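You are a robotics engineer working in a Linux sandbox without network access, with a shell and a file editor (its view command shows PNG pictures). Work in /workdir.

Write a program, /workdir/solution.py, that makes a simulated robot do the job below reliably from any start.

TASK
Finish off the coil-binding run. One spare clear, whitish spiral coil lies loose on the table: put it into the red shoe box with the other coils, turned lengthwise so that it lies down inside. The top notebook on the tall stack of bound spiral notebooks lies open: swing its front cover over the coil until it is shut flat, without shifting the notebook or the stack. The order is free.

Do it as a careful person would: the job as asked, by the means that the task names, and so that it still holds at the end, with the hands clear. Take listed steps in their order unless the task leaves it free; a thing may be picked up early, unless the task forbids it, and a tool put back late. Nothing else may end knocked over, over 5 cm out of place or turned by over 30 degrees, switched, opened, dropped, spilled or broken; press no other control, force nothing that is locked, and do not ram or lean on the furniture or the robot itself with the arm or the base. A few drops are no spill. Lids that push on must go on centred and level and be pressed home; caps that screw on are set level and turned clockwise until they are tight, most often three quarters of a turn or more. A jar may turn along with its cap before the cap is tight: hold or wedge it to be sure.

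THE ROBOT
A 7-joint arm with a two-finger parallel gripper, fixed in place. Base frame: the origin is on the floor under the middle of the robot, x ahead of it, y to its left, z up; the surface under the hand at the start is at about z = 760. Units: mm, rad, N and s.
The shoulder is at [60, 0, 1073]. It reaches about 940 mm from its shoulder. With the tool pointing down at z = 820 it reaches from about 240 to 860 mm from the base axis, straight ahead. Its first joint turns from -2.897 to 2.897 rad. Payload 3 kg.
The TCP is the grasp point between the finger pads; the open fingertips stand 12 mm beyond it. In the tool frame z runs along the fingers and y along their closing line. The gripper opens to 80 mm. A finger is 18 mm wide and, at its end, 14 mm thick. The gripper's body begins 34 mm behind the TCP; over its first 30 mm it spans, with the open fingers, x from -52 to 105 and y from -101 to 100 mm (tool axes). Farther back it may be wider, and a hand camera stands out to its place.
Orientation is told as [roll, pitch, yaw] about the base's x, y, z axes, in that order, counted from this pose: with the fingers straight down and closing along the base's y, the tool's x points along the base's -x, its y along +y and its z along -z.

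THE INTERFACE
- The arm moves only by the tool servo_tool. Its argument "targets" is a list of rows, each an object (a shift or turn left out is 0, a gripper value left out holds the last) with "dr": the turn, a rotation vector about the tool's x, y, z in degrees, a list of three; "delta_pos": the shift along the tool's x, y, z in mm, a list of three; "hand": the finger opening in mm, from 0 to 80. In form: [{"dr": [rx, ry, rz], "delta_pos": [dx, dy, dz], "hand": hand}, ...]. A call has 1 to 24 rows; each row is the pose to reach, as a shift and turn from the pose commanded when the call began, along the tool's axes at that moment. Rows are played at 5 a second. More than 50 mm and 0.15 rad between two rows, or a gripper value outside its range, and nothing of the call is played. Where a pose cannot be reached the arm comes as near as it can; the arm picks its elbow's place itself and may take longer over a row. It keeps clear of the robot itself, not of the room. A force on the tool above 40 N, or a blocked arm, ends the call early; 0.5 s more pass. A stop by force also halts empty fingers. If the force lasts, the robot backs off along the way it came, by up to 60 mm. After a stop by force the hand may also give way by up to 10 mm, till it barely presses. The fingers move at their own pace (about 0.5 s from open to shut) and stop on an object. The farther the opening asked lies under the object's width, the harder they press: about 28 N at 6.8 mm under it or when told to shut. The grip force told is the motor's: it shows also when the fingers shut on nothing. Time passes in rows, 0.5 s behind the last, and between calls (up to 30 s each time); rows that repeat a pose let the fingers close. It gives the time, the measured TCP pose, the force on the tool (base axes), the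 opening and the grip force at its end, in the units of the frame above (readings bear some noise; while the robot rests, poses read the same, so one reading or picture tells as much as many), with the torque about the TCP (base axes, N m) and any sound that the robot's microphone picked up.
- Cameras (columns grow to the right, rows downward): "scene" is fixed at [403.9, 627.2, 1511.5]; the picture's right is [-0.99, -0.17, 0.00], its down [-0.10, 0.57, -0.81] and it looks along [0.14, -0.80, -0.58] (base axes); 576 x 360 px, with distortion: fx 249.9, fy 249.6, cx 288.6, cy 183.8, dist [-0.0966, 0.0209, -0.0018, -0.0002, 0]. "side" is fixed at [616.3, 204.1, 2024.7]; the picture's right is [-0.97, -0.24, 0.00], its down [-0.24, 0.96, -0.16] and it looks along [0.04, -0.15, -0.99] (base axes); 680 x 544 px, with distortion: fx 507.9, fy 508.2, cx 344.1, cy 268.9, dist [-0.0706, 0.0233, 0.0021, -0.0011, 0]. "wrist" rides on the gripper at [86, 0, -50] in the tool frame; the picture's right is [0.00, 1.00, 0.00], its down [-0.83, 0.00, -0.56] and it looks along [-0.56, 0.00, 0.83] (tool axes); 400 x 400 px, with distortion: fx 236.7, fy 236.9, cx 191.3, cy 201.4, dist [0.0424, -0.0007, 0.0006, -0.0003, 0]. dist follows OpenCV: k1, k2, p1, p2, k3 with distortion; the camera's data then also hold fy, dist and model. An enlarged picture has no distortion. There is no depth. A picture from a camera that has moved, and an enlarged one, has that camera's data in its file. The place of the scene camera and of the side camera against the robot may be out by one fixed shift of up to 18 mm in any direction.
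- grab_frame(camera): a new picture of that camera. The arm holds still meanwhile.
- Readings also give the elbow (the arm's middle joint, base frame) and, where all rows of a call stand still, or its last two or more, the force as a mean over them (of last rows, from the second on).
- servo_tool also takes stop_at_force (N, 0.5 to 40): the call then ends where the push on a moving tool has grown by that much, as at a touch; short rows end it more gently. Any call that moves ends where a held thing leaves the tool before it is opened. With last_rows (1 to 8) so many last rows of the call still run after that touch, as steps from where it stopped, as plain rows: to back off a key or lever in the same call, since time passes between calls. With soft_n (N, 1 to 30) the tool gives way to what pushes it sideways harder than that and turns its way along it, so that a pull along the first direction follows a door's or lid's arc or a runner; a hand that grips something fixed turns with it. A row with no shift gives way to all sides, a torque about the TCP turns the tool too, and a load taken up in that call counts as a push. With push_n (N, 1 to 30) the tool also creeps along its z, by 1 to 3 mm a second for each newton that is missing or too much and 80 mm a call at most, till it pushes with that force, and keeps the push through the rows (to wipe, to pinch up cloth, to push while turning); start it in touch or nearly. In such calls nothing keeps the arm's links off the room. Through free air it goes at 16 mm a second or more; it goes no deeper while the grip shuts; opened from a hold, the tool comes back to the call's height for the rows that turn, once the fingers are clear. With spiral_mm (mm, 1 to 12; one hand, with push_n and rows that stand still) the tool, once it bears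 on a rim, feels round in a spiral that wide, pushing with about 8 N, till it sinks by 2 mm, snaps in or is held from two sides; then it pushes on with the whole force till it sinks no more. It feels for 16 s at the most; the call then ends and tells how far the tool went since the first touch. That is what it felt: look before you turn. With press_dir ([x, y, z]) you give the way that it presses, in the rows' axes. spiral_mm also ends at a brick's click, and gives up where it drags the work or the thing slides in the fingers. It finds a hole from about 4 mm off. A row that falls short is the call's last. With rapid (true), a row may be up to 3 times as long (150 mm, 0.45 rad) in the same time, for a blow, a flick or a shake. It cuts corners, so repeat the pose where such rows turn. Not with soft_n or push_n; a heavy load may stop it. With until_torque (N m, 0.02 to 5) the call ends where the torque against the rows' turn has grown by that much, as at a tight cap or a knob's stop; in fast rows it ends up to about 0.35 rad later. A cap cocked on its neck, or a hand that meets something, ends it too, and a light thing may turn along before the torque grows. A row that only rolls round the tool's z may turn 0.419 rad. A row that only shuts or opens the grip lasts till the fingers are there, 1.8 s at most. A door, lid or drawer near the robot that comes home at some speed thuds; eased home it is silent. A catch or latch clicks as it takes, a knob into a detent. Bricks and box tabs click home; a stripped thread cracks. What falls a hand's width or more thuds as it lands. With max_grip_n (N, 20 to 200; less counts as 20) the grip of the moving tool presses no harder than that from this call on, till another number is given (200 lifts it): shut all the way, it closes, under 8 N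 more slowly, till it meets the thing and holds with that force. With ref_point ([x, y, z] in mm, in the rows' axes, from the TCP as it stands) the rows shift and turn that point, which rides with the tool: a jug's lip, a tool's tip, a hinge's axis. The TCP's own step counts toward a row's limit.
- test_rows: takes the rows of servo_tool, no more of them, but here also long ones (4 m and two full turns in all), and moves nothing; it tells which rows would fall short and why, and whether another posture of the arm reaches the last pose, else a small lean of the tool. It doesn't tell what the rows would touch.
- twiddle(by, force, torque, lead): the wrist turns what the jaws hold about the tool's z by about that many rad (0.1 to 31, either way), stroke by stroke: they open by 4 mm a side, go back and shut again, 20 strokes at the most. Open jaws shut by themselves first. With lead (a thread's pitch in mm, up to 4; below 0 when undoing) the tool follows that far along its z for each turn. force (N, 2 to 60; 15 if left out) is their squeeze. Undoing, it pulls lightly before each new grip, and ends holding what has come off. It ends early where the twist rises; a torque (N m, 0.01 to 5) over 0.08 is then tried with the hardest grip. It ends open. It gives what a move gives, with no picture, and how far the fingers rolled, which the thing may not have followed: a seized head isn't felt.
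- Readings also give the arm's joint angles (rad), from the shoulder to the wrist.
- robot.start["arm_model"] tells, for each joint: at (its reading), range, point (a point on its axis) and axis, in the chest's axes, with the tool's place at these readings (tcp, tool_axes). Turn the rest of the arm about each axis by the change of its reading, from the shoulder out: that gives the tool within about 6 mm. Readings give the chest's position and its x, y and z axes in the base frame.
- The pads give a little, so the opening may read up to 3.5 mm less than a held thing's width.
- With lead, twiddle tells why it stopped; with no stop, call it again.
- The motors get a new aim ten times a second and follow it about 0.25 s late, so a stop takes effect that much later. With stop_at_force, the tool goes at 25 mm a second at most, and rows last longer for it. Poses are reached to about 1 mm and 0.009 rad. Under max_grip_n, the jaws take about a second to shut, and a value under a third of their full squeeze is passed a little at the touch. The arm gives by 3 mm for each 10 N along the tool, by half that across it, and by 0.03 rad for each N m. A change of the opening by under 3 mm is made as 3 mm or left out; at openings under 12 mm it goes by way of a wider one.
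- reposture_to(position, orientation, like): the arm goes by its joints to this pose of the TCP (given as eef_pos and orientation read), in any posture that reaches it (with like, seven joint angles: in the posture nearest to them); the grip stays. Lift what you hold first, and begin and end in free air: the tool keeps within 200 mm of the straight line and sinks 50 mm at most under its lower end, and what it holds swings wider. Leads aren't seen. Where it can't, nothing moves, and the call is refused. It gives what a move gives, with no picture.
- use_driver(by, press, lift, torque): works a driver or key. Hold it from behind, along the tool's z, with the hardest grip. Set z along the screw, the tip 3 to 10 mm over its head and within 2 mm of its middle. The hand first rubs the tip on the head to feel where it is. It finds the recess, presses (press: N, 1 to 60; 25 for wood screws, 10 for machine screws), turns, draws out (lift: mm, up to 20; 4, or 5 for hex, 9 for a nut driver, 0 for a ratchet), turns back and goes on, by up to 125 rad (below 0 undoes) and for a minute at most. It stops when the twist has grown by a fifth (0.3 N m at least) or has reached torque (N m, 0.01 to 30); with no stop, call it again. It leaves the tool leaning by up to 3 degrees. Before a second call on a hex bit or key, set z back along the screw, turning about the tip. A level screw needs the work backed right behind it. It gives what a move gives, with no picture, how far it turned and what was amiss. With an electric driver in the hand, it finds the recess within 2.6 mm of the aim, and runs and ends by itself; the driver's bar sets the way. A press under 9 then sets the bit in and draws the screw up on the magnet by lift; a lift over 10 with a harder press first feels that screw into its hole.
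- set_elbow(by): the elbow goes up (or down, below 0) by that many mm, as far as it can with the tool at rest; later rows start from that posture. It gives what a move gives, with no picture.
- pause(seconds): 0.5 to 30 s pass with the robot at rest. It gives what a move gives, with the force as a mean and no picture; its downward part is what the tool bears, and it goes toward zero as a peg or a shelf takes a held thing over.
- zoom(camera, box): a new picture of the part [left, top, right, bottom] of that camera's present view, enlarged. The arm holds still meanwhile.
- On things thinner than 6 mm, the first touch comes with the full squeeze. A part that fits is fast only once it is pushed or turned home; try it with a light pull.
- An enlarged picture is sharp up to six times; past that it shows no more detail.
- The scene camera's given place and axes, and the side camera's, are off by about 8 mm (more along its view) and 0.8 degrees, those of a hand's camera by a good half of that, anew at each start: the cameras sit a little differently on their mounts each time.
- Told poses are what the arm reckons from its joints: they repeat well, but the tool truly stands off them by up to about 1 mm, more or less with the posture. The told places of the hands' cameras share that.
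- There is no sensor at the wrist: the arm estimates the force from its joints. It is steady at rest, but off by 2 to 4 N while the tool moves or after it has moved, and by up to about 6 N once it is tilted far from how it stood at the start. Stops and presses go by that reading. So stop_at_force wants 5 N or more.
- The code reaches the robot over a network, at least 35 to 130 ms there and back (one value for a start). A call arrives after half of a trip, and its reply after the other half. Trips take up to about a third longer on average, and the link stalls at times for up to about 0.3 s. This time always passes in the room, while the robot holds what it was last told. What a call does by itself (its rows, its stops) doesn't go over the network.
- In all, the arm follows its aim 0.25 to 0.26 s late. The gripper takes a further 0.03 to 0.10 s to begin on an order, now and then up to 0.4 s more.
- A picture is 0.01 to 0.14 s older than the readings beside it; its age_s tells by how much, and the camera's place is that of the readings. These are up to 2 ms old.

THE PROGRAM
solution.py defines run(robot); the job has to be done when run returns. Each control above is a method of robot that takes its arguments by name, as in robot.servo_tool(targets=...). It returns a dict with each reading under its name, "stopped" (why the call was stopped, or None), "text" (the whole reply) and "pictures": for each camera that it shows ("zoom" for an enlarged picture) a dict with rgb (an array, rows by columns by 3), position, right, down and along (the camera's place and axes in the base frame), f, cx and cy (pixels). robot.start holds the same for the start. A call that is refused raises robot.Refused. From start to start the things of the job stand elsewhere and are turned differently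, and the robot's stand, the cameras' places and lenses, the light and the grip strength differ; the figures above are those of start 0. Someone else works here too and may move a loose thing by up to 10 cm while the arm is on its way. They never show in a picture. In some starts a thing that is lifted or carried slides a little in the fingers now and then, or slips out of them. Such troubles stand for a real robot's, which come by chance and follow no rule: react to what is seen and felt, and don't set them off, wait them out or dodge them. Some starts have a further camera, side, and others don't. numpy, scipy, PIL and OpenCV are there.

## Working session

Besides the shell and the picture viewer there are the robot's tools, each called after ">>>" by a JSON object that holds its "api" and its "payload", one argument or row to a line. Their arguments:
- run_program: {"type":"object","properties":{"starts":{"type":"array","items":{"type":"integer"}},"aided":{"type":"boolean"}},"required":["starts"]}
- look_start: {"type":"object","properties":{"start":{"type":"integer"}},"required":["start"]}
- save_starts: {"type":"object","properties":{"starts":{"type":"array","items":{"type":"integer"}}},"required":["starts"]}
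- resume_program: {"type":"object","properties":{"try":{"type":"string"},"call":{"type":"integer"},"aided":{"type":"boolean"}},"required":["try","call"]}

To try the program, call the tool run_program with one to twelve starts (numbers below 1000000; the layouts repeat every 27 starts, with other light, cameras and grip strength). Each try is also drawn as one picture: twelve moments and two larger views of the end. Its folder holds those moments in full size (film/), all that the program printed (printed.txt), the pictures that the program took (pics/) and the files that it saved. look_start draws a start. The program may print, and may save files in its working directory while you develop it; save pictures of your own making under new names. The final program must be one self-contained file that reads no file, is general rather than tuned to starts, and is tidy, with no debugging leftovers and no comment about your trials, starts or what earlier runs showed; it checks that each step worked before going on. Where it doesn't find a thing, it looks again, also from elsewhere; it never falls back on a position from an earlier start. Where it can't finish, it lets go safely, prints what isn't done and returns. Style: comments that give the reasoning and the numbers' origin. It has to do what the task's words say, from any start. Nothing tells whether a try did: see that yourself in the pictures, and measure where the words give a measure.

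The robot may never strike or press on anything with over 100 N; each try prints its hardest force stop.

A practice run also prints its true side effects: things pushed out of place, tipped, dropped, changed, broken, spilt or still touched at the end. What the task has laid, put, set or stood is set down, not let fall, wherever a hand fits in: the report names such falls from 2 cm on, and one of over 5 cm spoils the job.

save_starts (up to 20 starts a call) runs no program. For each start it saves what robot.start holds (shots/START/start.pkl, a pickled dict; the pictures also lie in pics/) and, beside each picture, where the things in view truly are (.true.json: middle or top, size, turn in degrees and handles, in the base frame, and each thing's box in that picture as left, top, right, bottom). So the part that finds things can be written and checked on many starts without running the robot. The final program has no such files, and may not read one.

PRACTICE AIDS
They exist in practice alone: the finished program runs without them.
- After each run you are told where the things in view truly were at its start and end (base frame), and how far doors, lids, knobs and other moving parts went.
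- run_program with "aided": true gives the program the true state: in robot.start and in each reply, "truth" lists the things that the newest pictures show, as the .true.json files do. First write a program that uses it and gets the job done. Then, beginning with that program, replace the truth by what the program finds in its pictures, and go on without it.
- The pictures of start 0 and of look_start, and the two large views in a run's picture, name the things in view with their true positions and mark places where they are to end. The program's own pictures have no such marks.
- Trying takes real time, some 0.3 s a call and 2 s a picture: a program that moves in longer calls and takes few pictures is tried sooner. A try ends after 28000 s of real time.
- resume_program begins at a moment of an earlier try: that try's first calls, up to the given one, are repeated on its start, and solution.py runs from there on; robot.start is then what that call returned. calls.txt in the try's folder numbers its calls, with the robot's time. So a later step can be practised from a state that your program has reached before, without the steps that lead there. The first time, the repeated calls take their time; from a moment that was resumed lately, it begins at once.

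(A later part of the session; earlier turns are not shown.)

```bash
cd /workdir && cat src/g_arm.py src/h_plan.py
```

```text
# ---- The arm

class Trouble(Exception):
    """A step did not work out."""


CAMERA = np.array([86.0, 0.0, -50.0])  # the wrist camera, in tool axes
CAMERA_TILT = np.radians(34.2)         # between its line of sight and the fingers
BODY = 34.0                            # from the TCP back to the gripper's body
TOUCH = 6                              # N; the force estimate is off by up to 4 N in motion


def wrist_twist(place, axes):
    """How far the last joint is from the middle of its range, where the tool's yaw is 45
    degrees left of its bearing. It can go 2.8 rad either way."""
    return wrap(angle_of(axes[:, 1]) - np.pi / 2 - bearing(place) - np.pi / 4)


def camera_pose(eye, target, yaw):
    """The tool pose that shows a target 14 degrees over the picture's middle, which is the
    middle of the part that the fingers leave free."""
    sight = unit(target - eye)
    right = tool_axes(sight, heading(yaw + np.pi / 2))[:, 1]
    axes = tool_axes(turn(right, CAMERA_TILT - np.radians(14)) @ sight, right)
    return eye - axes @ CAMERA, axes


class Arm:
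    def __init__(self, robot):
        self.robot = robot
        self.mount = np.zeros(6)
        self.read(robot.start)

    def read(self, reply):
        self.place = np.array(reply["eef_pos"], float)
        self.axes = Rotation.from_euler("xyz", reply["orientation"]).as_matrix() * (-1, 1, -1)
        self.gap = reply["finger_gap"]
        return reply.get("stopped")

    def follow(self, poses, step=40, hand=None, **options):
        """Go through poses in straight lines, within a row's limits of 50 mm and 0.15 rad.
        Returns why the arm stopped early, or None."""
        rows, place, axes = [], self.place, self.axes
        for goal, goal_axes in poses:
            spin = Rotation.from_matrix(axes.T @ goal_axes).as_rotvec()
            count = int(max(np.linalg.norm(goal - place) / step, np.linalg.norm(spin) / 0.12)) + 1
            for part in np.arange(1, count + 1) / count:
                rows.append((place + (goal - place) * part,
                             axes @ Rotation.from_rotvec(spin * part).as_matrix()))
            place, axes = goal, goal_axes
        for first in range(0, len(rows), 24):
            targets = [self.row(*pose, hand) for pose in rows[first:first + 24]]
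            stopped = self.read(self.robot.servo_tool(targets=targets, **options))
            if stopped:
                return stopped
        return None

    def row(self, place, axes, hand):
        row = {"delta_pos": ((place - self.place) @ self.axes).tolist(),
               "dr": Rotation.from_matrix(self.axes.T @ axes).as_rotvec(degrees=True).tolist()}
        return row if hand is None else {**row, "hand": hand}

    def sweep(self, poses, **options):
        """Go through poses in free air, where any stop means trouble."""
        stopped = self.follow(poses, **options)
        if stopped:
            raise Trouble(stopped)

    def go(self, place, axes=None, **options):
        """Move in free air. A wide turn is split, so that it keeps to the wrist's range."""
        axes = self.axes if axes is None else axes
        swing = (wrist_twist(place, axes) - wrist_twist(self.place, self.axes)
                 + wrap(bearing(place) - bearing(self.place)))
        halfway = ((self.place + place) / 2, turn(UP, swing / 2) @ self.axes)
        self.sweep([halfway, (place, axes)] if abs(swing) > 2.5 else [(place, axes)], **options)

    def rise(self, height):
        if self.place[2] < height:
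            self.go(at_height(self.place, height))

    def feel(self, place, axes=None):
        """Move slowly towards a place until something is touched. Returns the distance left.
        A stop may be the noise of the force estimate, so it counts once it repeats."""
        axes = self.axes if axes is None else axes
        for _ in range(4):
            before = self.place
            stopped = self.follow([(place, axes)], stop_at_force=TOUCH)
            if not stopped or np.linalg.norm(self.place - before) < 4:
                break
        return np.linalg.norm(place - self.place)

    def grip(self, opening):
        """The gentlest grip there is, 20 N, carries the coil; it takes 7 rows to close."""
        self.read(self.robot.servo_tool(targets=[{"hand": opening}] * 7, max_grip_n=20))

    def lift_elbow(self):
        """The elbow drifts sideways over long moves; high up it is clear of the stack."""
        self.read(self.robot.set_elbow(by=200))

    def picture(self):
        picture = self.robot.grab_frame(camera="wrist")["pictures"]["wrist"]
        return View(picture, self.mount, finger_hulls(self.place, self.axes, self.gap))

    def close_up(self):
        """An enlarged picture around the spot that camera_pose aims at."""
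        picture = self.robot.zoom(camera="wrist", box=[70, 20, 310, 260])["pictures"]["zoom"]
        return View(picture, self.mount)


# ---- Poses of the hand

FORK = 44.0  # finger opening round the cover: it rests on one finger and is never squeezed


def cover_pose(book, angle, finger, out=0.0):
    """The tool pose that forks the cover's near outer corner when it is `angle` degrees from
    open. `finger` is where the corner lies between the fingers, from 1 (on the one that lifts
    it) to -1 (on the one that lowers it); `out` draws the fork off the cover's edge."""
    axis = np.cross(book.outward, UP)
    swing = turn(axis, np.radians(angle))
    corner = (book.hinge - LEAF[1] / 2 * book.along
              + swing @ ((LEAF_OFFSET + LEAF[0] / 2 + out) * book.outward - LEAF_DROP * UP))
    # Over the upright cover the fingers point down and 30 degrees away from the robot. The hand
    # rolls only two thirds as far as the cover, so its wide body stays off the stack.
    left = np.cross(UP, book.along)
    upright = tool_axes(book.along * np.sin(np.pi / 6) - UP * np.cos(np.pi / 6), left)
    axes = turn(axis, np.radians(angle - 90) * 2 / 3) @ upright
    # The fingertips reach some 25 mm over the corner, which allows for 10 mm of error.
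    in_fork = (8, finger * FORK / 2 * (left @ book.outward), -16)
    return corner + 5 * swing @ book.outward - axes @ in_fork, axes


GRIP_OFFSET = 100.0    # from the coil's middle to where it is held
GRIP_DEPTH = 7.0       # the coil's axis lies this far beyond the TCP, as the table allows
SLOPE = np.radians(9)  # of the coil against the tool's x, so that its far end is set down first
ROLL = np.radians(23)  # the hand is wider than the box; rolled this far, one end of it dips in

Hold = collections.namedtuple("Hold", "depth slope aside skew", defaults=(0.0, 0.0))


def held_coil(place, axes, hold):
    """The coil in a hand at this pose."""
    direction = axes @ (np.cos(hold.slope), hold.skew, np.sin(hold.slope))
    return Coil(place + axes @ (0, hold.aside, hold.depth) + GRIP_OFFSET * direction, direction)


def fit_hold(view, place, axes):
    """How the coil lies in the fingers, or None if the picture does not show it there."""
    def score(hold):
        return helix_match([view], held_coil(place, axes, Hold(*hold)))

    grid = itertools.product(range(3, 20, 4), np.arange(-0.5, 1.2, 0.04), (-3, 0, 3), (0,))
    starts = sorted(grid, key=score)[-3:]
    best = max((climb(score, np.array(s), np.array([3, 0.02, 2, 0.02])) for s in starts), key=score)
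    return Hold(*best) if score(best) > CLEAR_MATCH else None


def leaning(direction, toward, roll):
    """Tool axes with x along a direction and the fingers rolled `toward` one side of down."""
    z = toward * np.sin(roll) + unit(direction * direction[2] - UP) * np.cos(roll)
    return tool_axes(z, np.cross(z, direction))


def crowding(place, axes, book):
    """A cost that passes 1 where the wrist, 230 mm behind the TCP and some 70 mm thick on
    each side, comes within 125 mm of the tall stack."""
    wrist = place + axes @ (25, 0, -230)
    return np.exp((125 - book.page.distance(wrist)) / 15) if book else 0


def plan_grasps(coil, views, table, box, book):
    """Tool poses (on the coil's axis) that take it near one end: the best first, then ever
    safer ones. Leaning the hand raises one end of its wide body over whatever stands beside the
    coil, but makes the grip shallower."""
    points = plan(coil.middle, 300, 5, table + 45)
    tops = np.where(clutter(views, points, coil), table + 60, -np.inf)  # about a pile of books
    for panel in (box, book.page) if book else (box,):
        tops[panel.distance(points) == 0] = panel.middle[2]
    x, y = np.meshgrid(np.arange(-55, 106, 10.0), np.arange(-100, 101, 10.0))
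    underside = np.column_stack([x.ravel(), y.ravel(), np.full(x.size, -BODY - GRIP_DEPTH)])
    options = []
    for sign, degrees in itertools.product((1, -1), (0, 13, -13, 20, -20)):
        direction = sign * coil.direction
        if direction[2] > 0.15:
            continue  # the low end of a leaning coil may be out of reach in the box
        place = coil.middle - GRIP_OFFSET * direction
        axes = leaning(direction, sign * coil.across()[0], np.radians(degrees))
        axes = axes @ turn((0, 1, 0), SLOPE)
        body = place + underside @ axes.T
        column, row = np.round((body - points[0, 0])[:, :2].T / 5).astype(int)
        risk = np.sum(np.exp((tops[row, column] - body[:, 2]) / 25)) / 18
        risk += crowding(place, axes, book)
        twist = abs(wrist_twist(place, axes))
        options.append((risk + (degrees / 13) ** 2 + (twist / 1.9) ** 6, risk, twist, place, axes))
    chain = []
    for _, risk, twist, place, axes in sorted(options, key=lambda option: option[0]):
        if not chain or (risk < chain[-1][0] and twist < 2.6):
            chain.append((risk, place, axes))
    return [grasp[1:] for grasp in chain]


def plan_drop(box, book):
    """The hand's pose with the coil as low in the box as the rim allows."""
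    options = []
    for direction, toward in itertools.product((box.u, -box.u), (box.v, -box.v)):
        axes = leaning(direction, toward, ROLL)
        # The gripper's body is lopsided: its +y end needs the hand nearer to the wall.
        from_wall = 38.0 if axes[:, 1] @ toward < 0 else 44.0
        # The far end is aimed a quarter of the way across, between the first two coils.
        far = COIL_LENGTH / 2 + GRIP_OFFSET
        skew = (BOX[1] / 4 - from_wall + far * np.sin(SLOPE) * np.sin(ROLL)) / far
        axes = turn(np.cross(toward, direction), skew) @ axes
        sunk = (BODY + GRIP_DEPTH + from_wall * np.sin(ROLL)) / np.cos(ROLL)
        # The coil has 22 mm of play lengthwise; the body needs 15 of them at the held end.
        place = (box.middle - (GRIP_OFFSET - 4) * direction - sunk * UP - GRIP_DEPTH * axes[:, 2]
                 + (BOX[1] / 2 - BOX_WALL - from_wall) * toward)
        # Within 500 mm of the robot, fingers that point away from it straighten the wrist.
        outward = heading(bearing(place))
        straight = max(toward @ outward, 0) * np.exp((500 - (place - SHOULDER) @ outward) / 80)
        cost = (wrist_twist(place, axes) / 1.7) ** 6 + straight + crowding(place, axes, book)
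        options.append((cost, place, axes))
    return min(options, key=lambda option: option[0])[1:]
```

```bash
cd /workdir && cat src/i_job.py
```

```text
# ---- The job

class Job:
    def __init__(self, robot):
        self.arm = Arm(robot)
        self.table = 760.0  # as told; the box's rim checks it
        self.views, self.overview = [], []
        self.book = self.box = self.hold = None

    # Looking

    def look_from(self, stations, enlarged=False):
        """Pictures from each (eye, target, yaw), and enlarged ones if asked for. The first 16
        or so are enough to calibrate the mount."""
        views, close_ups = [], []
        for station in stations:
            self.arm.go(*camera_pose(*station))
            views.append(self.arm.picture())
            if enlarged:
                close_ups.append(self.arm.close_up())
        if len(self.views) < 16:
            self.views += views
            calibrate(self.views, self.arm.mount)
        return (views, close_ups) if enlarged else views

    def survey(self, spread):
        """Three pictures outward and three downward, `spread` rad to either side."""
        self.arm.rise(self.table + 450)
        side = 1 if self.arm.place[1] > 0 else -1
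        foot = at_height(SHOULDER, self.table)
        self.overview = self.look_from([
            (foot + 320 * heading(0.55 * k * side) + 620 * UP,
             foot + reach * heading(spread * k * side) + height * UP, spread * k * side)
            for reach, height, order in ((760, 150, (1, 0, -1)), (430, 0, (-1, 0, 1)))
            for k in order])

    def look_down_at(self, target):
        """Two pictures and two close-ups from 520 mm over the table, above all that is on it."""
        self.arm.rise(self.table + 300)
        angle = bearing(target)
        reach = np.clip((target - SHOULDER) @ heading(angle), 320, 560)
        eye = at_height(SHOULDER, self.table + 520) + reach * heading(angle)
        return self.look_from([(eye + 70 * side * heading(angle + np.pi / 2), target,
                                angle + 0.3 + 0.5 * side) for side in (-1, 1)], enlarged=True)

    def search(self, name, guess, measure, last_seen=None):
        """Measure a thing where it last was, else where the overview suggests, else where new
        and wider surveys do."""
        found = None if last_seen is None else measure(Guess(last_seen))
        for spread in (None, 0.8, 1.3):
            if found:
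                break
            if spread:
                self.survey(spread)
            if self.overview:
                found = next(filter(None, map(measure, guess(self.overview, self.table)[:2])), None)
        if not found:
            raise Trouble(f"{name} was not found")
        return found

    # The notebook

    def look_along(self, target, along, sides):
        """Pictures of a place on the stack from its near side, which the arm can reach."""
        left = np.cross(UP, along)
        return self.look_from([
            (target - along * (260 + 70 * abs(side)) + left * 130 * side
             + UP * (290 + 40 * abs(side)), target, angle_of(along) - 0.35 * side)
            for side in sides])

    def measure_notebook(self, guess):
        for _ in range(2):
            along = heading(guess.angle + np.pi / 2)
            along *= np.sign(along @ (guess.place - SHOULDER))
            target = at_height(guess.place, max(guess.place[2], self.table + 240))
            views = self.look_along(target, along, (-1, 0, 1))
            guess = guess_notebook(views, self.table, guess.place, 480)[0]
            book = fit_notebook(views, guess)
            if book or guess.mark < 0.3:  # an open notebook marks about 0.7
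                return book
        return None

    def swing_cover(self):
        """Slide the open fingers over the cover's corner, raise it on one finger and, past the
        upright, let it down on the other. That puts next to no force on the notebook."""
        arm, book = self.arm, self.book
        centred = 0.36  # with the corner there, the slanting cover clears both fingers alike
        arm.lift_elbow()
        place, axes = cover_pose(book, 0, centred, out=60)
        arm.go(place + 120 * UP, axes, hand=FORK)
        if not unmoved(arm.picture(), paleness, book.cover, LEAF_EDGE, slack=12):
            raise Trouble("it is not where it was seen")
        arm.go(place, axes)
        if arm.feel(*cover_pose(book, 0, centred)) > 5:
            arm.go(place, axes)
            raise Trouble("the fingers did not pass round the cover")
        arm.sweep([cover_pose(book, angle, np.clip((95 - angle) / 20, -1, 1))
                   for angle in range(0, 131, 5)])
        arm.sweep([cover_pose(book, angle, -1) for angle in np.arange(132.5, 173, 2.5)])
        # Only the finger's own thickness is left under the cover when it slides out.
        arm.sweep([cover_pose(book, angle, -1, out)
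                   for angle, out in ((173, 10), (175, 22), (175, 45))], step=5)
        arm.go(arm.place + 130 * UP, hand=80)

    def shut_notebook(self):
        for _ in range(3):
            self.book = self.search("the open notebook", guess_notebook, self.measure_notebook)
            try:
                self.swing_cover()
            except Trouble as trouble:
                print(f"Swinging the cover: {trouble}.")
                self.arm.rise(self.book.hinge[2] + 250)
            views = self.look_along(self.book.page.middle, self.book.along, (-1, 1))
            if lies_shut(views, self.book):
                return
        raise Trouble("the cover did not stay shut")

    # The coil

    def measure_box(self, guess):
        for _ in range(2):
            views, close_ups = self.look_down_at(guess.place)
            guess = guess_box(views, self.table, guess.place, 360)[0]
            box = fit_box(views, guess)
            if box:
                return box, close_ups
            if guess.mark < 0.15:  # the box marks about 0.6
                break
        return None

    def find_box(self):
        """Measure the box anew. Returns close-ups of it."""
        last_seen = self.box.middle if self.box else None
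        self.box, close_ups = self.search("the shoe box", guess_box, self.measure_box, last_seen)
        self.table = self.box.middle[2] - BOX_HEIGHT
        return close_ups

    def loose_coil(self, close_ups, middle):
        """The coil near a place that neither lies in the box nor binds a notebook, or None.
        Even on top of the others, a coil in the box is 60 mm under the rim."""
        for coil in pale_coils(close_ups, self.table, middle):
            bound = self.book and self.book.page.distance(coil.middle) < 2 * COIL_HALF
            if not bound and not is_inside(coil, self.box, 45):
                return coil
        return None

    def measure_coil(self, guess):
        views, close_ups = self.look_down_at(guess.place)
        coil = self.loose_coil(close_ups, guess.place)
        if coil and abs(coil.direction[2]) < 0.05:  # no more slope than the fit's own error
            coil = Coil(coil.middle, at_height(coil.direction, 0))
        return coil and (coil, views)

    def still_there(self, coil):
        """Whether the coil lies within the 6 mm that the open fingers leave on each side."""
        seen = fit_coil([self.arm.picture()], coil, 6)
        offset = seen.middle - coil.middle
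        return (seen.match > CLEAR_MATCH / 2 and abs(offset @ coil.direction) < COIL_PITCH
                and np.linalg.norm(np.cross(offset, coil.direction)) < 5
                and abs(seen.direction @ coil.direction) > np.cos(0.04))

    def pick(self, coil, views):
        """Take the coil near one end. False if it is not where it was seen or got away."""
        arm = self.arm
        arm.lift_elbow()
        for place, axes in plan_grasps(coil, views, self.table, self.box, self.book):
            fingers = axes[:, 2]
            above = place - 220 * fingers
            arm.go(above, axes, hand=42)
            # It may be moved while the hand is on its way, so look again on the way down.
            if not self.still_there(coil):
                return False
            arm.go(place - 110 * fingers)
            there = self.still_there(coil)
            if there and arm.feel(place - 45 * fingers) < 5:
                there = self.still_there(coil)
                # The fingertips meet the table at about GRIP_DEPTH; an earlier stop is the body
                # on something else, and the next grasp leans further away from it.
                if there and arm.feel(place - 3 * fingers) < GRIP_DEPTH + 5:
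                    arm.go(arm.place - 1.5 * fingers)
                    arm.grip(0)
                    if abs(arm.gap - 2 * COIL_RADIUS) < 4:
                        self.hold = Hold(GRIP_DEPTH, SLOPE)
                        arm.go(arm.place - 40 * fingers, step=20)
                        return True
                    arm.grip(42)
                    there = False
            arm.go(above)
            if not there:
                break
        return False

    def check_hold(self):
        """Measure how the coil lies in the fingers, since it may slide. Returns the picture."""
        view = self.arm.picture()
        if self.arm.gap < COIL_HALF:
            raise Trouble("the coil slipped out of the fingers")
        self.hold = fit_hold(view, self.arm.place, self.arm.axes) or self.hold
        # The pads end 12 mm beyond the TCP, and a far end that points up is not set down.
        if self.hold.depth > 20 or self.hold.slope < -0.1:
            raise Trouble("the coil has slid too far in the fingers")
        return view

    def clear_height(self, axes):
        """How high the TCP must be for the coil to pass 110 mm over the box's rim. Its far end
        then stays clear even if it sags by another 20 degrees on the way."""
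        lowest = held_coil(np.zeros(3), axes, self.hold).ends()[:, 2].min() - COIL_HALF
        return self.box.middle[2] + 110 - lowest

    def carry(self, place, axes):
        """Bring the coil over a pose in the box. It is turned on the way, where it and the
        hand, 220 mm around its middle, sweep clear of the tall stack."""
        arm, book = self.arm, self.book
        to_middle = held_coil(np.zeros(3), np.eye(3), self.hold).middle
        pivot = (arm.place + arm.axes @ to_middle + self.box.middle) / 2
        if book:
            pivot -= book.along * max(0, (pivot - book.hinge) @ book.along + LEAF[1] / 2 + 220)
        for stop, stop_axes in ((arm.place, arm.axes), (pivot - arm.axes @ to_middle, arm.axes),
                                (pivot - axes @ to_middle, axes), (place, axes)):
            self.check_hold()
            height = max(self.clear_height(arm.axes), self.clear_height(axes))
            arm.rise(height - 20)
            arm.go(at_height(stop, height), stop_axes)
        arm.lift_elbow()

    def lower(self, place, axes):
        """Lower the coil until the hand meets the box's rim. One that sags is stood on its far
        end first and turned back about that end, which would else plough through the others."""
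        def standing(slope):
            ends = [held_coil(place, axes, Hold(GRIP_DEPTH, s)).ends()[1] for s in (SLOPE, slope)]
            return place + 10 * UP + ends[0] - ends[1]

        self.arm.go(standing(max(self.hold.slope, SLOPE)) + 80 * UP, axes, step=25)
        self.check_hold()
        slopes = [*np.arange(self.hold.slope, SLOPE + 0.04, -0.2), SLOPE]
        for stop in [*map(standing, slopes), place - 10 * UP]:
            if self.arm.feel(stop) > 5:
                break

    def lay_in(self):
        """Bring the coil into the box. It is let go only once it is seen to be inside and low."""
        arm, confirmed = self.arm, False
        for _ in range(3):
            box = self.box
            place, axes = plan_drop(box, self.book)
            self.carry(place, axes)
            if unmoved(self.check_hold(), cardness, box, BOX_EDGE, slack=6) or confirmed:
                self.lower(place, axes)
                self.check_hold()
                if is_inside(held_coil(arm.place, arm.axes, self.hold), box, 35):
                    arm.grip(38)  # wider, a finger would push the wall
                    self.hold = None
                    return
            self.find_box()
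            confirmed = self.box.near(box, 6)  # then it was only hard to see from the last pose
        raise Trouble("the coil could not be lowered into the box")

    def let_go(self):
        """Set down whatever is held on what is under it, then clear the hand."""
        arm = self.arm
        if self.hold and arm.gap > COIL_HALF:
            arm.feel(at_height(arm.place, self.table))
            arm.grip(38)
        self.hold = None
        arm.rise(self.table + 240)
        arm.grip(80)

    def lies_in_box(self, wire_before):
        """Whether no coil leans out of the box and its whole length has gained pale wire. One
        more pale coil gives half as much again or more, other light about a tenth."""
        close_ups = self.find_box()
        gain = pale_wire_in(self.box, close_ups) / wire_before
        return np.all(gain > 1.2) and not self.loose_coil(close_ups, self.box.middle)

    def stow_coil(self):
        arm = self.arm
        arm.lift_elbow()
        close_ups = self.find_box()
        wire_before = pale_wire_in(self.box, close_ups)
        last_seen = None
        for _ in range(5):
            coil, views = self.search("the loose coil", guess_coil, self.measure_coil, last_seen)
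            last_seen = coil.middle
            try:
                if not self.pick(coil, views):
                    continue
                self.lay_in()
            except Trouble as trouble:
                print(f"Moving the coil: {trouble}.")
            last_seen = at_height(arm.place + GRIP_OFFSET * arm.axes[:, 0], self.table)
            self.let_go()
            if self.lies_in_box(wire_before):
                return
        raise Trouble("it could not be brought there")


def run(robot):
    job = Job(robot)
    for step, what in ((job.shut_notebook, "shutting the notebook"),
                       (job.stow_coil, "putting the coil in the box")):
        try:
            step()
        except (Trouble, robot.Refused) as trouble:
            print(f"Not done: {what} ({trouble}).")
            with contextlib.suppress(Trouble, robot.Refused):
                job.let_go()
```

```bash
cd /workdir && cat src/d_find.py src/e1_book.py
```

```text
# ---- Finding shapes on level planes

def paleness(view):
    """The weakest colour channel, 1 for the picture's white: high on paper, low on the blue
    table top and on printed covers."""
    weakest = view.rgb.min(2).astype(np.float32)
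    return np.minimum(weakest / max(np.percentile(weakest, 98), 120), 1).astype(np.float32)


def warmth(view, channel=0):
    """Log of red (or of another channel) over blue, whatever the brightness: about -1 on the
    table top, 0 on card."""
    rgb = view.rgb.astype(np.float32) + 8
    return np.log(rgb[..., channel] / rgb[..., 2])


def plan(middle, half, step, z):
    """A square of points on a level plane: x along the columns, y along the rows."""
    line = np.arange(-half, half + step / 2, step)
    x, y = np.meshgrid(middle[0] + line, middle[1] + line)
    return np.dstack([x, y, np.full_like(x, z)])


def lay_out(views, measure, points):
    """Each view's image of a measure, laid on a plane; NaN where the view does not show it."""
    samples = [view.sample(measure(view), points) for view in views]
    return np.array([np.where(seen, values, np.nan) for values, seen in samples])


Guess = collections.namedtuple("Guess", "place angle mark", defaults=(0.0, 0.0))


def scan(layer, points, rate, turn_step, keep=1):
    """Try a pattern at every place and turn of a plan. `rate(mean)` gives its marks, where
    mean(u0, u1, v0, v1) is the layer's mean over that patch of the pattern (NaN if most of it
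    is unseen). Returns the best separate guesses, with the angle of u."""
    size, step = len(layer), points[0, 1, 0] - points[0, 0, 0]
    seen = ~np.isnan(layer)
    both = np.dstack([np.where(seen, layer, 0), seen]).astype(np.float32)
    best, best_angle = np.full(layer.shape, -9.0, np.float32), np.zeros(layer.shape)
    margin = int(260 / step)  # half the largest pattern
    for degrees in np.arange(0, 180, turn_step):
        spin = cv2.getRotationMatrix2D((size / 2 - 0.5,) * 2, float(degrees), 1)
        padded = cv2.copyMakeBorder(cv2.warpAffine(both, spin, (size, size)), *[margin] * 4, 0)
        sums = cv2.integral(padded, sdepth=cv2.CV_64F)

        def mean(*patch):
            u0, u1, v0, v1 = (int(np.floor(p / step + 1)) + margin for p in patch)
            total = (sums[v1:v1 + size, u1:u1 + size] - sums[v0:v0 + size, u1:u1 + size]
                     - sums[v1:v1 + size, u0:u0 + size] + sums[v0:v0 + size, u0:u0 + size])
            enough = total[..., 1] > 0.4 * (u1 - u0) * (v1 - v0)
            return np.where(enough, total[..., 0] / np.maximum(total[..., 1], 1e-6), np.nan)

        marks = np.nan_to_num(rate(mean), nan=-9).astype(np.float32)
        marks = cv2.warpAffine(marks, spin, (size, size), borderValue=-9,
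                               flags=cv2.INTER_NEAREST | cv2.WARP_INVERSE_MAP)
        best_angle[marks > best] = np.radians(degrees)
        best = np.maximum(best, marks)
    guesses = []
    for _ in range(keep):
        spot = np.unravel_index(best.argmax(), best.shape)
        guesses.append(Guess(points[spot], best_angle[spot], best[spot]))
        best[np.linalg.norm(points - points[spot], axis=2) < 150] = -9
    return guesses


def border(mean, a, b, near, far):
    """Means of four strips that lie `near` to `far` outside a rectangle of half sizes a, b."""
    return np.array([mean(a + near, a + far, -b, b), mean(-a - far, -a - near, -b, b),
                     mean(-a, a, b + near, b + far), mean(-a, a, -b - far, -b - near)])


class Panel:
    """A level rectangle; `size` runs along u, then v."""

    def __init__(self, middle, angle, size):
        self.middle, self.angle, self.size = np.array(middle, float), float(angle), size
        self.u, self.v = heading(angle), heading(angle + np.pi / 2)

    def sides(self):
        """Each side's outward direction, its distance from the middle and its length."""
        a, b = self.size
        return (self.u, a / 2, b), (self.v, b / 2, a), (-self.u, a / 2, b), (-self.v, b / 2, a)

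    def distance(self, points):
        """How far points lie outside it, seen from above."""
        offset = np.abs((points - self.middle) @ np.column_stack([self.u, self.v]))
        return np.linalg.norm(np.maximum(offset - np.array(self.size) / 2, 0), axis=-1)

    def near(self, other, slack):
        """Whether another lies in the same place, out to 200 mm from its middle."""
        turned = 200 * abs(self.u @ other.v)
        return max(np.linalg.norm(self.middle - other.middle), turned) < slack

    def inside(self, margin, step):
        """A grid of points on it, with u along the columns."""
        u, v = np.meshgrid(*(np.arange(margin - s / 2, s / 2 - margin, step) for s in self.size))
        return self.middle + u[..., None] * self.u + v[..., None] * self.v


def fit_panel(views, measure, panel, least_fall, reaches=(20, 10, 5, 3), keep_height=False):
    """Fit a panel to the edges where a measure falls on leaving it, looking ever less far
    around. Returns it with the share of each side that lies on such an edge (NaN if unseen)."""
    images = [measure(view) for view in views]
    for reach in reaches:
        offsets = np.arange(-reach - 2, reach + 2.1, 0.5)
        found, side_of, eye, tried = [], [], [], np.zeros(4)
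        for view, image in zip(views, images):
            for side, (out, distance, length) in enumerate(panel.sides()):
                along = np.arange(8 - length / 2, length / 2 - 7, 5.0)
                edge = panel.middle + out * distance + along[:, None] * np.cross(UP, out)
                values, seen = view.sample(image, edge[:, None] + offsets[:, None] * out)
                smooth = ndimage.gaussian_filter(values, (0.7, 1.5))
                fall = np.where(seen[:, :-8] & seen[:, 8:], smooth[:, :-8] - smooth[:, 8:], 0)
                shown = seen[:, len(offsets) // 2 - 4] & seen[:, len(offsets) // 2 + 4]
                clear = shown & (fall.max(1) > least_fall)
                tried[side] += shown.sum()
                found.append((edge + offsets[4:-4][fall.argmax(1), None] * out)[clear])
                side_of += [side] * clear.sum()
                eye += [view.pose()[0]] * clear.sum()
        if len(side_of) < 12:
            return panel, np.zeros(4)
        found, side_of, eye = np.concatenate(found), np.array(side_of), np.array(eye)

        def moved(change):
            shift = change[:3] * (1, 1, not keep_height)
            return Panel(panel.middle + shift, panel.angle + change[3] / 150, panel.size)

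        def misses(change):
            trial = moved(change)
            out, distance, _ = (np.array(part)[side_of] for part in zip(*trial.sides()))
            points = on_sight(eye, found, trial.middle[2])
            return np.sum((points - trial.middle) * out, 1) - distance

        fit = optimize.least_squares(lambda c: np.r_[misses(c), 0.02 * c], np.zeros(4),
                                     loss="cauchy", f_scale=reach / 4)
        on_edge = np.bincount(side_of, np.abs(misses(fit.x)) < 2.5, 4)
        panel = moved(fit.x)
    return panel, np.where(tried >= 8, on_edge / np.maximum(tried, 1), np.nan)


def unmoved(view, measure, panel, least_fall, slack):
    """Whether a picture shows edges of a panel, both ways, about where they were."""
    seen, edges = fit_panel([view], measure, panel, least_fall, (10, 5, 3), keep_height=True)
    return np.all((edges > 0.4).reshape(2, 2).any(0)) and seen.near(panel, slack)


# ---- Finding the notebook

LEAF = (200.0, 275.0)  # a notebook leaf, across and along the binding
LEAF_OFFSET = 105.0    # from the binding's axis to the middle of a leaf
LEAF_DROP = 8.0        # the open cover lies this far under that axis, the shut one as far over it
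LEAF_EDGE = 0.08       # the least fall in paleness from a leaf to the leaves under it


class Notebook:
    """`hinge` is the middle of the binding's axis, `along` runs along it away from the robot
    and `outward` from it across the open cover."""

    def __init__(self, hinge, outward):
        self.hinge, self.outward = hinge, outward
        self.along = np.cross(outward, UP) * np.sign(np.cross(outward, UP) @ (hinge - SHOULDER))
        to_cover = LEAF_OFFSET * outward - LEAF_DROP * UP
        self.cover = Panel(hinge + to_cover, angle_of(outward), LEAF)
        self.page = Panel(hinge - to_cover, angle_of(outward), LEAF)


def guess_notebook(views, table, middle=(150, 0), half=1200):
    """Places where a raised, level patch as big as two leaves is white from everywhere, with
    a darker binding down its middle."""
    a, b = LEAF_OFFSET + LEAF[0] / 2, LEAF[1] / 2

    def rate(mean):
        inside = np.min([mean(u, u + 175, v, v + 130) for u in (5 - a, a - 180)
                         for v in (5 - b, b - 135)], 0)
        around = border(mean, a, b, 8, 40)
        around = np.where(np.isnan(around), 0.7 * inside, around)
        binding = mean(-10, 10, -b, b)
        return inside - around.mean(0) + 0.5 * (inside - binding)

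    guesses = []
    for height in range(150, 360, 25):  # any stack that is taller than the shoe box
        points = plan(middle, half, 8, table + height)
        guesses += scan(np.fmin.reduce(lay_out(views, paleness, points)), points, rate, 6)
    return sorted(guesses, key=lambda guess: -guess.mark)


def fit_notebook(views, guess):
    """The open notebook near a guess, or None. The cover is the lower leaf, by the thickness
    of the pages."""
    leaves = [Panel(guess.place + side * heading(guess.angle), guess.angle, LEAF)
              for side in (-LEAF_OFFSET, LEAF_OFFSET)]
    fits = [fit_panel(views, paleness, leaf, LEAF_EDGE, (30, 20, 10, 5, 3)) for leaf in leaves]
    (cover, edges), (page, _) = sorted(fits, key=lambda fit: fit[0].middle[2])
    apart = cover.middle - page.middle
    side_by_side = abs(abs(apart @ cover.u) - 2 * LEAF_OFFSET) < 20
    if np.all(edges > 0.5) and side_by_side and -30 < apart[2] < -6:
        outward = cover.u * np.sign(apart @ cover.u)
        return Notebook(cover.middle - LEAF_OFFSET * outward + LEAF_DROP * UP, outward)
    return None


def lies_shut(views, book):
    """Whether a printed face lies flat where the white page was, give or take 6 mm. Two
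    pictures laid on its plane agree by over 0.9, on one 20 mm off by about 0.5."""
    def smooth_paleness(view):
        return cv2.GaussianBlur(paleness(view), (0, 0), 1)

    for lift in (0, -3, 3, -6):
        layers = lay_out(views, smooth_paleness, book.page.inside(20, 2) + lift * UP)
        first, second = layers[:, np.isfinite(layers).all(0)]
        printed = len(first) > layers[0].size / 2 and np.median(first) < 0.7
        if printed and np.corrcoef(first, second)[0, 1] > 0.75:
            return True
    return False
```

```bash
cd /workdir && cat src/e2_coil.py src/e3_box.py; cat dev.py inj2.py lg.sh; ls runs runs/017*
```

```text
# ---- Finding the coil

COIL_LENGTH, COIL_HALF = 287.0, 15.0  # its length and half its outer width
COIL_RADIUS, COIL_PITCH = 13.9, 9.69  # of the wire's middle line, a right-handed helix
CLEAR_MATCH = 0.17                    # a coil matches that helix by 0.25 to 0.4, print by under 0.1


class Coil:
    """A straight coil; `match` tells how clearly pictures showed its turns there."""

    def __init__(self, middle, direction, match=0.0):
        self.middle, self.direction, self.match = np.array(middle, float), unit(direction), match

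    def ends(self):
        return self.middle + np.outer((-0.5, 0.5), self.direction * COIL_LENGTH)

    def across(self):
        """The level direction across it, then the upward one."""
        side = unit(np.cross(UP, self.direction))
        return np.array([side, np.cross(self.direction, side)])


def coil_through(points):
    return Coil(points.mean(0), points[1] - points[0])


def wire(view):
    """How far things up to 8 pixels wide stand out brightly."""
    return np.minimum(cv2.morphologyEx(view.log_red, cv2.MORPH_TOPHAT, np.ones((9, 9))), 1)


def glints(view):
    """The same for a coil too far off to show its turns, but only on the blue table top."""
    rgb = np.log(cv2.GaussianBlur(view.rgb.astype(np.float32), (0, 0), 0.7) + 12)
    ground = cv2.morphologyEx(rgb, cv2.MORPH_OPEN, np.ones((13, 13)))
    on_blue = np.clip((ground[..., 2] - ground[..., 0] - 0.15) / 0.15, 0, 1)
    return np.minimum(rgb[..., 0] - ground[..., 0], 0.6) * on_blue


def band(length, pick_side):
    """A pattern for scan: a band as wide as a coil that is bright all over, unlike a paper
    strip, and brighter than that one of its sides which `pick_side` picks."""
    def rate(mean):
        inside = np.min([mean(u, u + length / 4, v, v + 12)
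                         for u in np.arange(-2, 2) * length / 4 for v in (-12, 0)], 0)
        return inside - pick_side(*(mean(-length / 2, length / 2, v, v + 16) for v in (-38, 22)))
    return rate


def guess_coil(views, table):
    """Places where a coil may lie on the table, those that show a helix first."""
    points = plan((150, 0), 900, 4, table + COIL_HALF)
    layers = lay_out(views, glints, points)
    layer = np.ma.masked_invalid(layers).mean(0).filled(np.nan)
    guesses = scan(layer, points, band(280, np.fmax), 3, keep=4)
    return sorted(guesses, reverse=True,
                  key=lambda g: fit_coil(views, Coil(g.place, heading(g.angle)), 12).match)


def winding(view, coil, beyond=0):
    """Brightness on the coil's surface, weighed against its helix. Gives ten places to a turn
    along it, for each a complex number whose angle is the helix's roll, and the share of that
    ring which is in view."""
    along = np.arange(-COIL_LENGTH / 2 - beyond, COIL_LENGTH / 2 + beyond, COIL_PITCH / 10)
    around = np.linspace(0, 2 * np.pi, 20, endpoint=False)
    ring = COIL_RADIUS * np.column_stack([np.cos(around), np.sin(around)]) @ coil.across()
    surface = coil.middle + along[:, None, None] * coil.direction + ring
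    values, seen = view.sample(view.log_red, surface)
    seen = ndimage.minimum_filter1d(seen, 11, axis=0)
    ripple = np.clip((values - ndimage.uniform_filter1d(values, 10, axis=0)) / 0.2, -1, 1) * seen
    helix = np.exp(1j * (2 * np.pi * along[:, None] / COIL_PITCH - around))
    return along, (ripple * helix).mean(1), seen.mean(1)


def helix_match(views, coil):
    """How clearly the pictures show a helix on the part of a coil that is in view. Fewer than
    8 turns could match by chance, so they count for less."""
    windings = [winding(view, coil) for view in views]
    return np.mean([abs(signal.sum()) / max(seen.sum(), 80) for _, signal, seen in windings])


def fit_coil(views, coil, reach, in_depth=False):
    """Shift each end of a coil sideways by up to about `reach`, and `in_depth` also up or
    down, until its turns match best; then slide it lengthwise to where the turns end."""
    ways = coil.across()[:1 + in_depth]

    def moved(shifts):
        return coil_through(coil.ends() + shifts.reshape(-1, 2).T @ ways)

    def score(shifts):
        return helix_match(views, moved(shifts))

    grid = itertools.product(np.arange(-reach, reach + 1, 6.0), repeat=2)
    start = max((np.pad(shifts, (0, 2 * in_depth)) for shifts in grid), key=score)
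    coil = moved(climb(score, start, 3))

    agreement = shown = 0
    for view in views:
        along, signal, seen = winding(view, coil, beyond=70)
        inner = np.abs(along) < COIL_LENGTH / 2
        agreement += np.real(signal * np.exp(-1j * np.angle(signal[inner].sum())))
        shown += seen
    if (shown[inner] > 0.3).sum() < 60:
        return coil
    # Each place votes for being coil by how far it exceeds 40 % of the coil's own level.
    level = agreement[inner].sum() / shown[inner].sum()
    votes = np.convolve(agreement - 0.4 * level * shown, np.ones(inner.sum()), "same")
    votes = np.where(np.abs(along) < 70, votes - 1e-3 * level * np.abs(along), -np.inf)
    slide = along[votes.argmax()]
    covered = np.flatnonzero((np.abs(along - slide) < COIL_LENGTH / 2) & (shown > 0.3))
    match = min(agreement[third].sum() / max(shown[third].sum(), 1)
                for third in np.array_split(covered, 3))
    return Coil(coil.middle + slide * coil.direction, coil.direction, match)


def pale_coils(close_ups, table, middle):
    """The pale coils around a place, at any height and slope, since one that has fallen may
    lean on something. A band in one picture leaves only the heights of its ends open, and the
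    size of the turns and the other picture settle those."""
    points = plan(middle, 300, 3, table + 80)
    heights = np.array(list(itertools.product(table + np.arange(COIL_HALF, 220, 10), repeat=2)))
    coils = []
    for view in close_ups:
        eye = view.pose()[0]
        for guess in scan(lay_out([view], wire, points)[0], points, band(200, np.fmin), 3, keep=2):
            line = guess.place + np.outer((-90, 90), heading(guess.angle))
            coil = max((coil_through(on_sight(eye, line, z)) for z in heights),
                       key=lambda trial: helix_match(close_ups, trial))
            for _ in range(2):
                coil = fit_coil(close_ups, coil, 6, in_depth=True)
            coils.append(coil)
    return sorted((coil for coil in coils if coil.match > CLEAR_MATCH), key=lambda c: -c.match)


def clutter(views, points, coil):
    """Where on a plan above the table no picture shows the table top through it. The top's
    colour is taken from beside the coil."""
    layers = np.stack([lay_out(views, lambda view: warmth(view, k), points) for k in (0, 1)], -1)
    offset = points - coil.middle
    aside = np.abs(offset @ coil.across()[0])
    near = (aside < 70) & (np.abs(offset @ coil.direction) < COIL_LENGTH / 2)
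    table_colour = np.nanmedian(layers[:, near].reshape(-1, 2), 0)
    bare = (np.abs(layers - table_colour) < (0.3, 0.12)).all(-1).any(0) | (near & (aside < 22))
    return ndimage.binary_opening(~bare, np.ones((5, 5)))  # paper strips are narrower


# ---- Finding the box

BOX = (315.0, 185.0)  # the shoe box's rim, outside
BOX_HEIGHT, BOX_WALL = 112.0, 3.0
BOX_EDGE = 0.2        # the least fall in cardness at the rim


def cardness(view):
    """0 on the box's bare inside and rim, falling towards its red outside and the table."""
    return -np.minimum(np.abs(warmth(view) - 0.2), 0.9)


def guess_box(views, table, middle=(150, 0), half=900):
    """Places at rim height where a frame of bare card of the box's size has table around it.
    One side may have the floor behind it, which has the colour of card."""
    points = plan(middle, half, 6, table + BOX_HEIGHT)
    a, b = BOX[0] / 2, BOX[1] / 2

    def rate(mean):
        falls = border(mean, a, b, -21, -3) - border(mean, a, b, 3, 21)
        return np.sort(np.nan_to_num(falls), 0)[:3].mean(0)

    return scan(np.fmin.reduce(lay_out(views, cardness, points)), points, rate, 4, keep=3)


def fit_box(views, guess):
    """The box's rim near a guess, or None. Pictures give its height to about 4 mm, so the
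    guess's height is kept unless they clearly contradict it."""
    free, edges = fit_panel(views, cardness, Panel(guess.place, guess.angle, BOX), BOX_EDGE)
    if np.sum(edges > 0.5) < 3:
        return None
    if abs(free.middle[2] - guess.place[2]) > 12:
        return free
    start = Panel(at_height(free.middle, guess.place[2]), free.angle, BOX)
    return fit_panel(views, cardness, start, BOX_EDGE, (5, 3), keep_height=True)[0]


def pale_wire_in(box, close_ups):
    """How much pale wire lies on the box's floor in each quarter of its length."""
    points = box.inside(5, 1)[:, 12:-13] - (BOX_HEIGHT - 1.5 * COIL_HALF) * UP
    amount = 0
    for view in close_ups:
        values, seen = view.sample(view.log_red, points)
        narrow = cv2.morphologyEx(values, cv2.MORPH_TOPHAT, np.ones((1, 11)))
        # The gaps in dark coils are narrow too, but no brighter than the floor at large.
        bright = np.minimum(narrow, values - np.median(values)) * seen
        amount += np.maximum(bright - 0.1, 0).sum(0).reshape(4, -1).mean(1)
    return amount


def is_inside(coil, box, below_rim):
    ends = coil.ends()
    return np.all(box.distance(ends) == 0) and ends[:, 2].max() < box.middle[2] - below_rim




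# ---------------- development tracing
import pickle as _pk, sys as _sys, builtins as _b, functools as _ft, time as _tm
np.set_printoptions(precision=1, suppress=True, linewidth=200)
_LOG=[]; _ST={'t':0,'truth':None}
def _say(*a):
    with open('log.txt','a') as f: _b.print('%6.1f'%_ST['t'],*a,file=f)
def print(*a): _say('PRINT',*a); _b.print(*a)
def _fmt(x):
    if isinstance(x,Coil): return 'Coil(%s %.1f° el %.1f m=%.2f)'%(x.middle,np.degrees(angle_of(x.direction)),np.degrees(np.arcsin(x.direction[2])),x.match)
    if isinstance(x,Panel): return 'Panel(%s %.1f°)'%(x.middle,np.degrees(x.angle))
    if isinstance(x,Notebook): return 'Book(%s %.1f°)'%(x.hinge,np.degrees(angle_of(x.along)))
    if isinstance(x,Guess): return 'G(%.2f %s %.0f°)'%(x.mark,x.place,np.degrees(x.angle))
    if isinstance(x,Hold): return 'H(%.0f,%.0f°,%.0f,%.0f°)'%(x.depth,x.slope*57.3,x.aside,x.skew*57.3)
    if isinstance(x,View): return 'V'
    if isinstance(x,np.ndarray) and x.shape==(3,3): return 'R(x%s z%s)'%(np.round(x[:,0],2).tolist(),np.round(x[:,2],2).tolist())
    if isinstance(x,np.ndarray) and x.size>8: return 'arr%s'%(x.shape,)
    if isinstance(x,np.ndarray) and x.size==4: return str(np.round(x,2).tolist())
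    if isinstance(x,(list,tuple)): return '['+', '.join(_fmt(y) for y in x[:3])+']'
    if isinstance(x,(float,np.floating)): return '%.2f'%x
    return str(x)
def _trace(owner,name):
    f=owner[name] if isinstance(owner,dict) else getattr(owner,name)
    @_ft.wraps(f)
    def g(*a,**k):
        try: r=f(*a,**k)
        except Exception as e: _say(name,'RAISED',repr(e)); raise
        _say(name,'->',_fmt(r)); return r
    if isinstance(owner,dict): owner[name]=g
    else: setattr(owner,name,g)
for _n in 'guess_notebook fit_notebook lies_shut guess_box fit_box fit_panel guess_coil fit_coil plan_grasps plan_drop fit_hold unmoved pale_wire_in pale_coils'.split():
    if _n in globals(): _trace(globals(),_n)
for _n in 'pick still_there lay_in lies_in_box swing_cover let_go measure_coil'.split():
    if hasattr(Job,_n): _trace(Job,_n)
_trace(Arm,'feel')
class _Spy:
    def __init__(s,r): s._r=r; s.start=r.start; s.Refused=r.Refused; s.last=r.start
    def __getattr__(s,n):
        def f(**k):
            o=getattr(s._r,n)(**k); fr=_sys._getframe(1); names=[]
            while fr:
                if isinstance(fr.f_locals.get('self'),Job): names.append(fr.f_code.co_name)
                fr=fr.f_back
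            if 'eef_pos' in o:
                s.last=o; _ST['t']=o['time_s']
                if o.get('stopped') or 'short' in o['text'] or 'near' in o['text']: _say('   STOP',names[:1],o['eef_pos'],o['stopped'] or o['text'][:300],o['wrist_force'])
                _say('      .',n,names[:1],o['eef_pos'],'q',np.round(o['joint angles'],2).tolist(),'gap',o['finger_gap'],'el',o.get('elbow'))
            else:
                l=s.last
                _LOG.append(dict(tag=([x for x in names if x not in('look_from','look_down_at','look_along')]+['?'])[0],zoom=n=='zoom',pic=list(o['pictures'].values())[0],p=np.array(l['eef_pos']),R=Rotation.from_euler('xyz',l['orientation']).as_matrix()*(-1,1,-1),gap=l['finger_gap'],truth=o.get('truth',[]),t=_ST['t']))
                if o.get('truth'): _say('   truth',[(t['name'][:4],t.get('pivot',t['centre']),t.get('yaw',t.get('now'))) for t in o['truth'] if t['name'] in ('binding coil','shoe box','notebook cover')][:3])
            return o
        return f
_run=run
def run(robot):
    try: _run(_Spy(robot))
    finally: _pk.dump(_LOG,open('log.pkl','wb'))
_cal=calibrate
def calibrate(v,m): _cal(v,m); _say('mount',len(v),np.round(m*[57,57,57,1,1,1],2).tolist())

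_carry=Job.carry
def _bad_carry(job,place,axes):
    if getattr(job,'_dropped',0): return _carry(job,place,axes)
    job._dropped=1
    arm=job.arm; rng=np.random.default_rng(int(arm.robot.start['pictures']['wrist']['rgb'].sum()))
    height=job.table+BOX_HEIGHT+90; arm.rise(height)
    offset=held_coil(np.zeros(3),np.eye(3),job.hold).middle
    pivot=at_height((arm.place+arm.axes@offset+job.box.middle)/2,height)
    pivot-=job.book.along*max(0,(pivot-job.book.hinge)@job.book.along+LEAF[1]/2+220)
    arm.go(pivot-arm.axes@offset)
    ax=turn(UP,rng.choice([0,1])*rng.uniform(-1.2,1.2))@axes
    if abs(wrist_twist(pivot,ax))>2.3: ax=axes
    arm.go(pivot-ax@offset,ax)
    mid=at_height(job.box.middle+unit(at_height(pivot-job.box.middle,0))*rng.uniform(40,190),height)
    mid-=job.book.along*max(0,(mid-job.book.hinge)@job.book.along+LEAF[1]/2+200)
    arm.go(mid-ax@offset,ax)
    arm.grip(60); arm.grip(0); job.check_hold()
Job.carry=_bad_carry
grep -v '      \. ' $1/log.txt | grep -v '  truth' | grep -v 'm=-\?0.0[01]' | cut -c1-${2:-200}
runs:
003_start0
004_start0
005_start0
005_start8
006_start2
007_start0
007_start12
008_start1
008_start10
008_start19
008_start2
008_start3
008_start4
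008_start5
008_start7
009_start1
010_start3
010_start5
011_start3
011_start5
012_start27
012_start28
012_start29
012_start33
012_start35
012_start36
012_start38
012_start40
012_start41
012_start42
012_start43
012_start44
013_start32
013_start39
013_start45
013_start47
013_start48
013_start49
013_start50
013_start51
013_start52
013_start53
014_start54
014_start55
014_start56
014_start57
014_start58
014_start59
014_start60
014_start61
014_start62
014_start63
015_start64
015_start65
015_start66
015_start67
015_start68
015_start69
016_start66
016_start70
016_start71
016_start72
017_start54
017_start55
017_start57
017_start58
017_start60
017_start63

runs/017_start54:
calls.txt
film
film.png
log.pkl
log.txt
pics
printed.txt
solution.py

runs/017_start55:
calls.txt
film
film.png
log.pkl
log.txt
pics
printed.txt
solution.py

runs/017_start57:
calls.txt
film
film.png
log.pkl
log.txt
pics
printed.txt
solution.py

runs/017_start58:
calls.txt
film
film.png
log.pkl
log.txt
pics
printed.txt
solution.py

runs/017_start60:
calls.txt
film
film.png
log.pkl
log.txt
pics
printed.txt
solution.py

runs/017_start63:
calls.txt
film
film.png
log.pkl
log.txt
pics
printed.txt
solution.py
```

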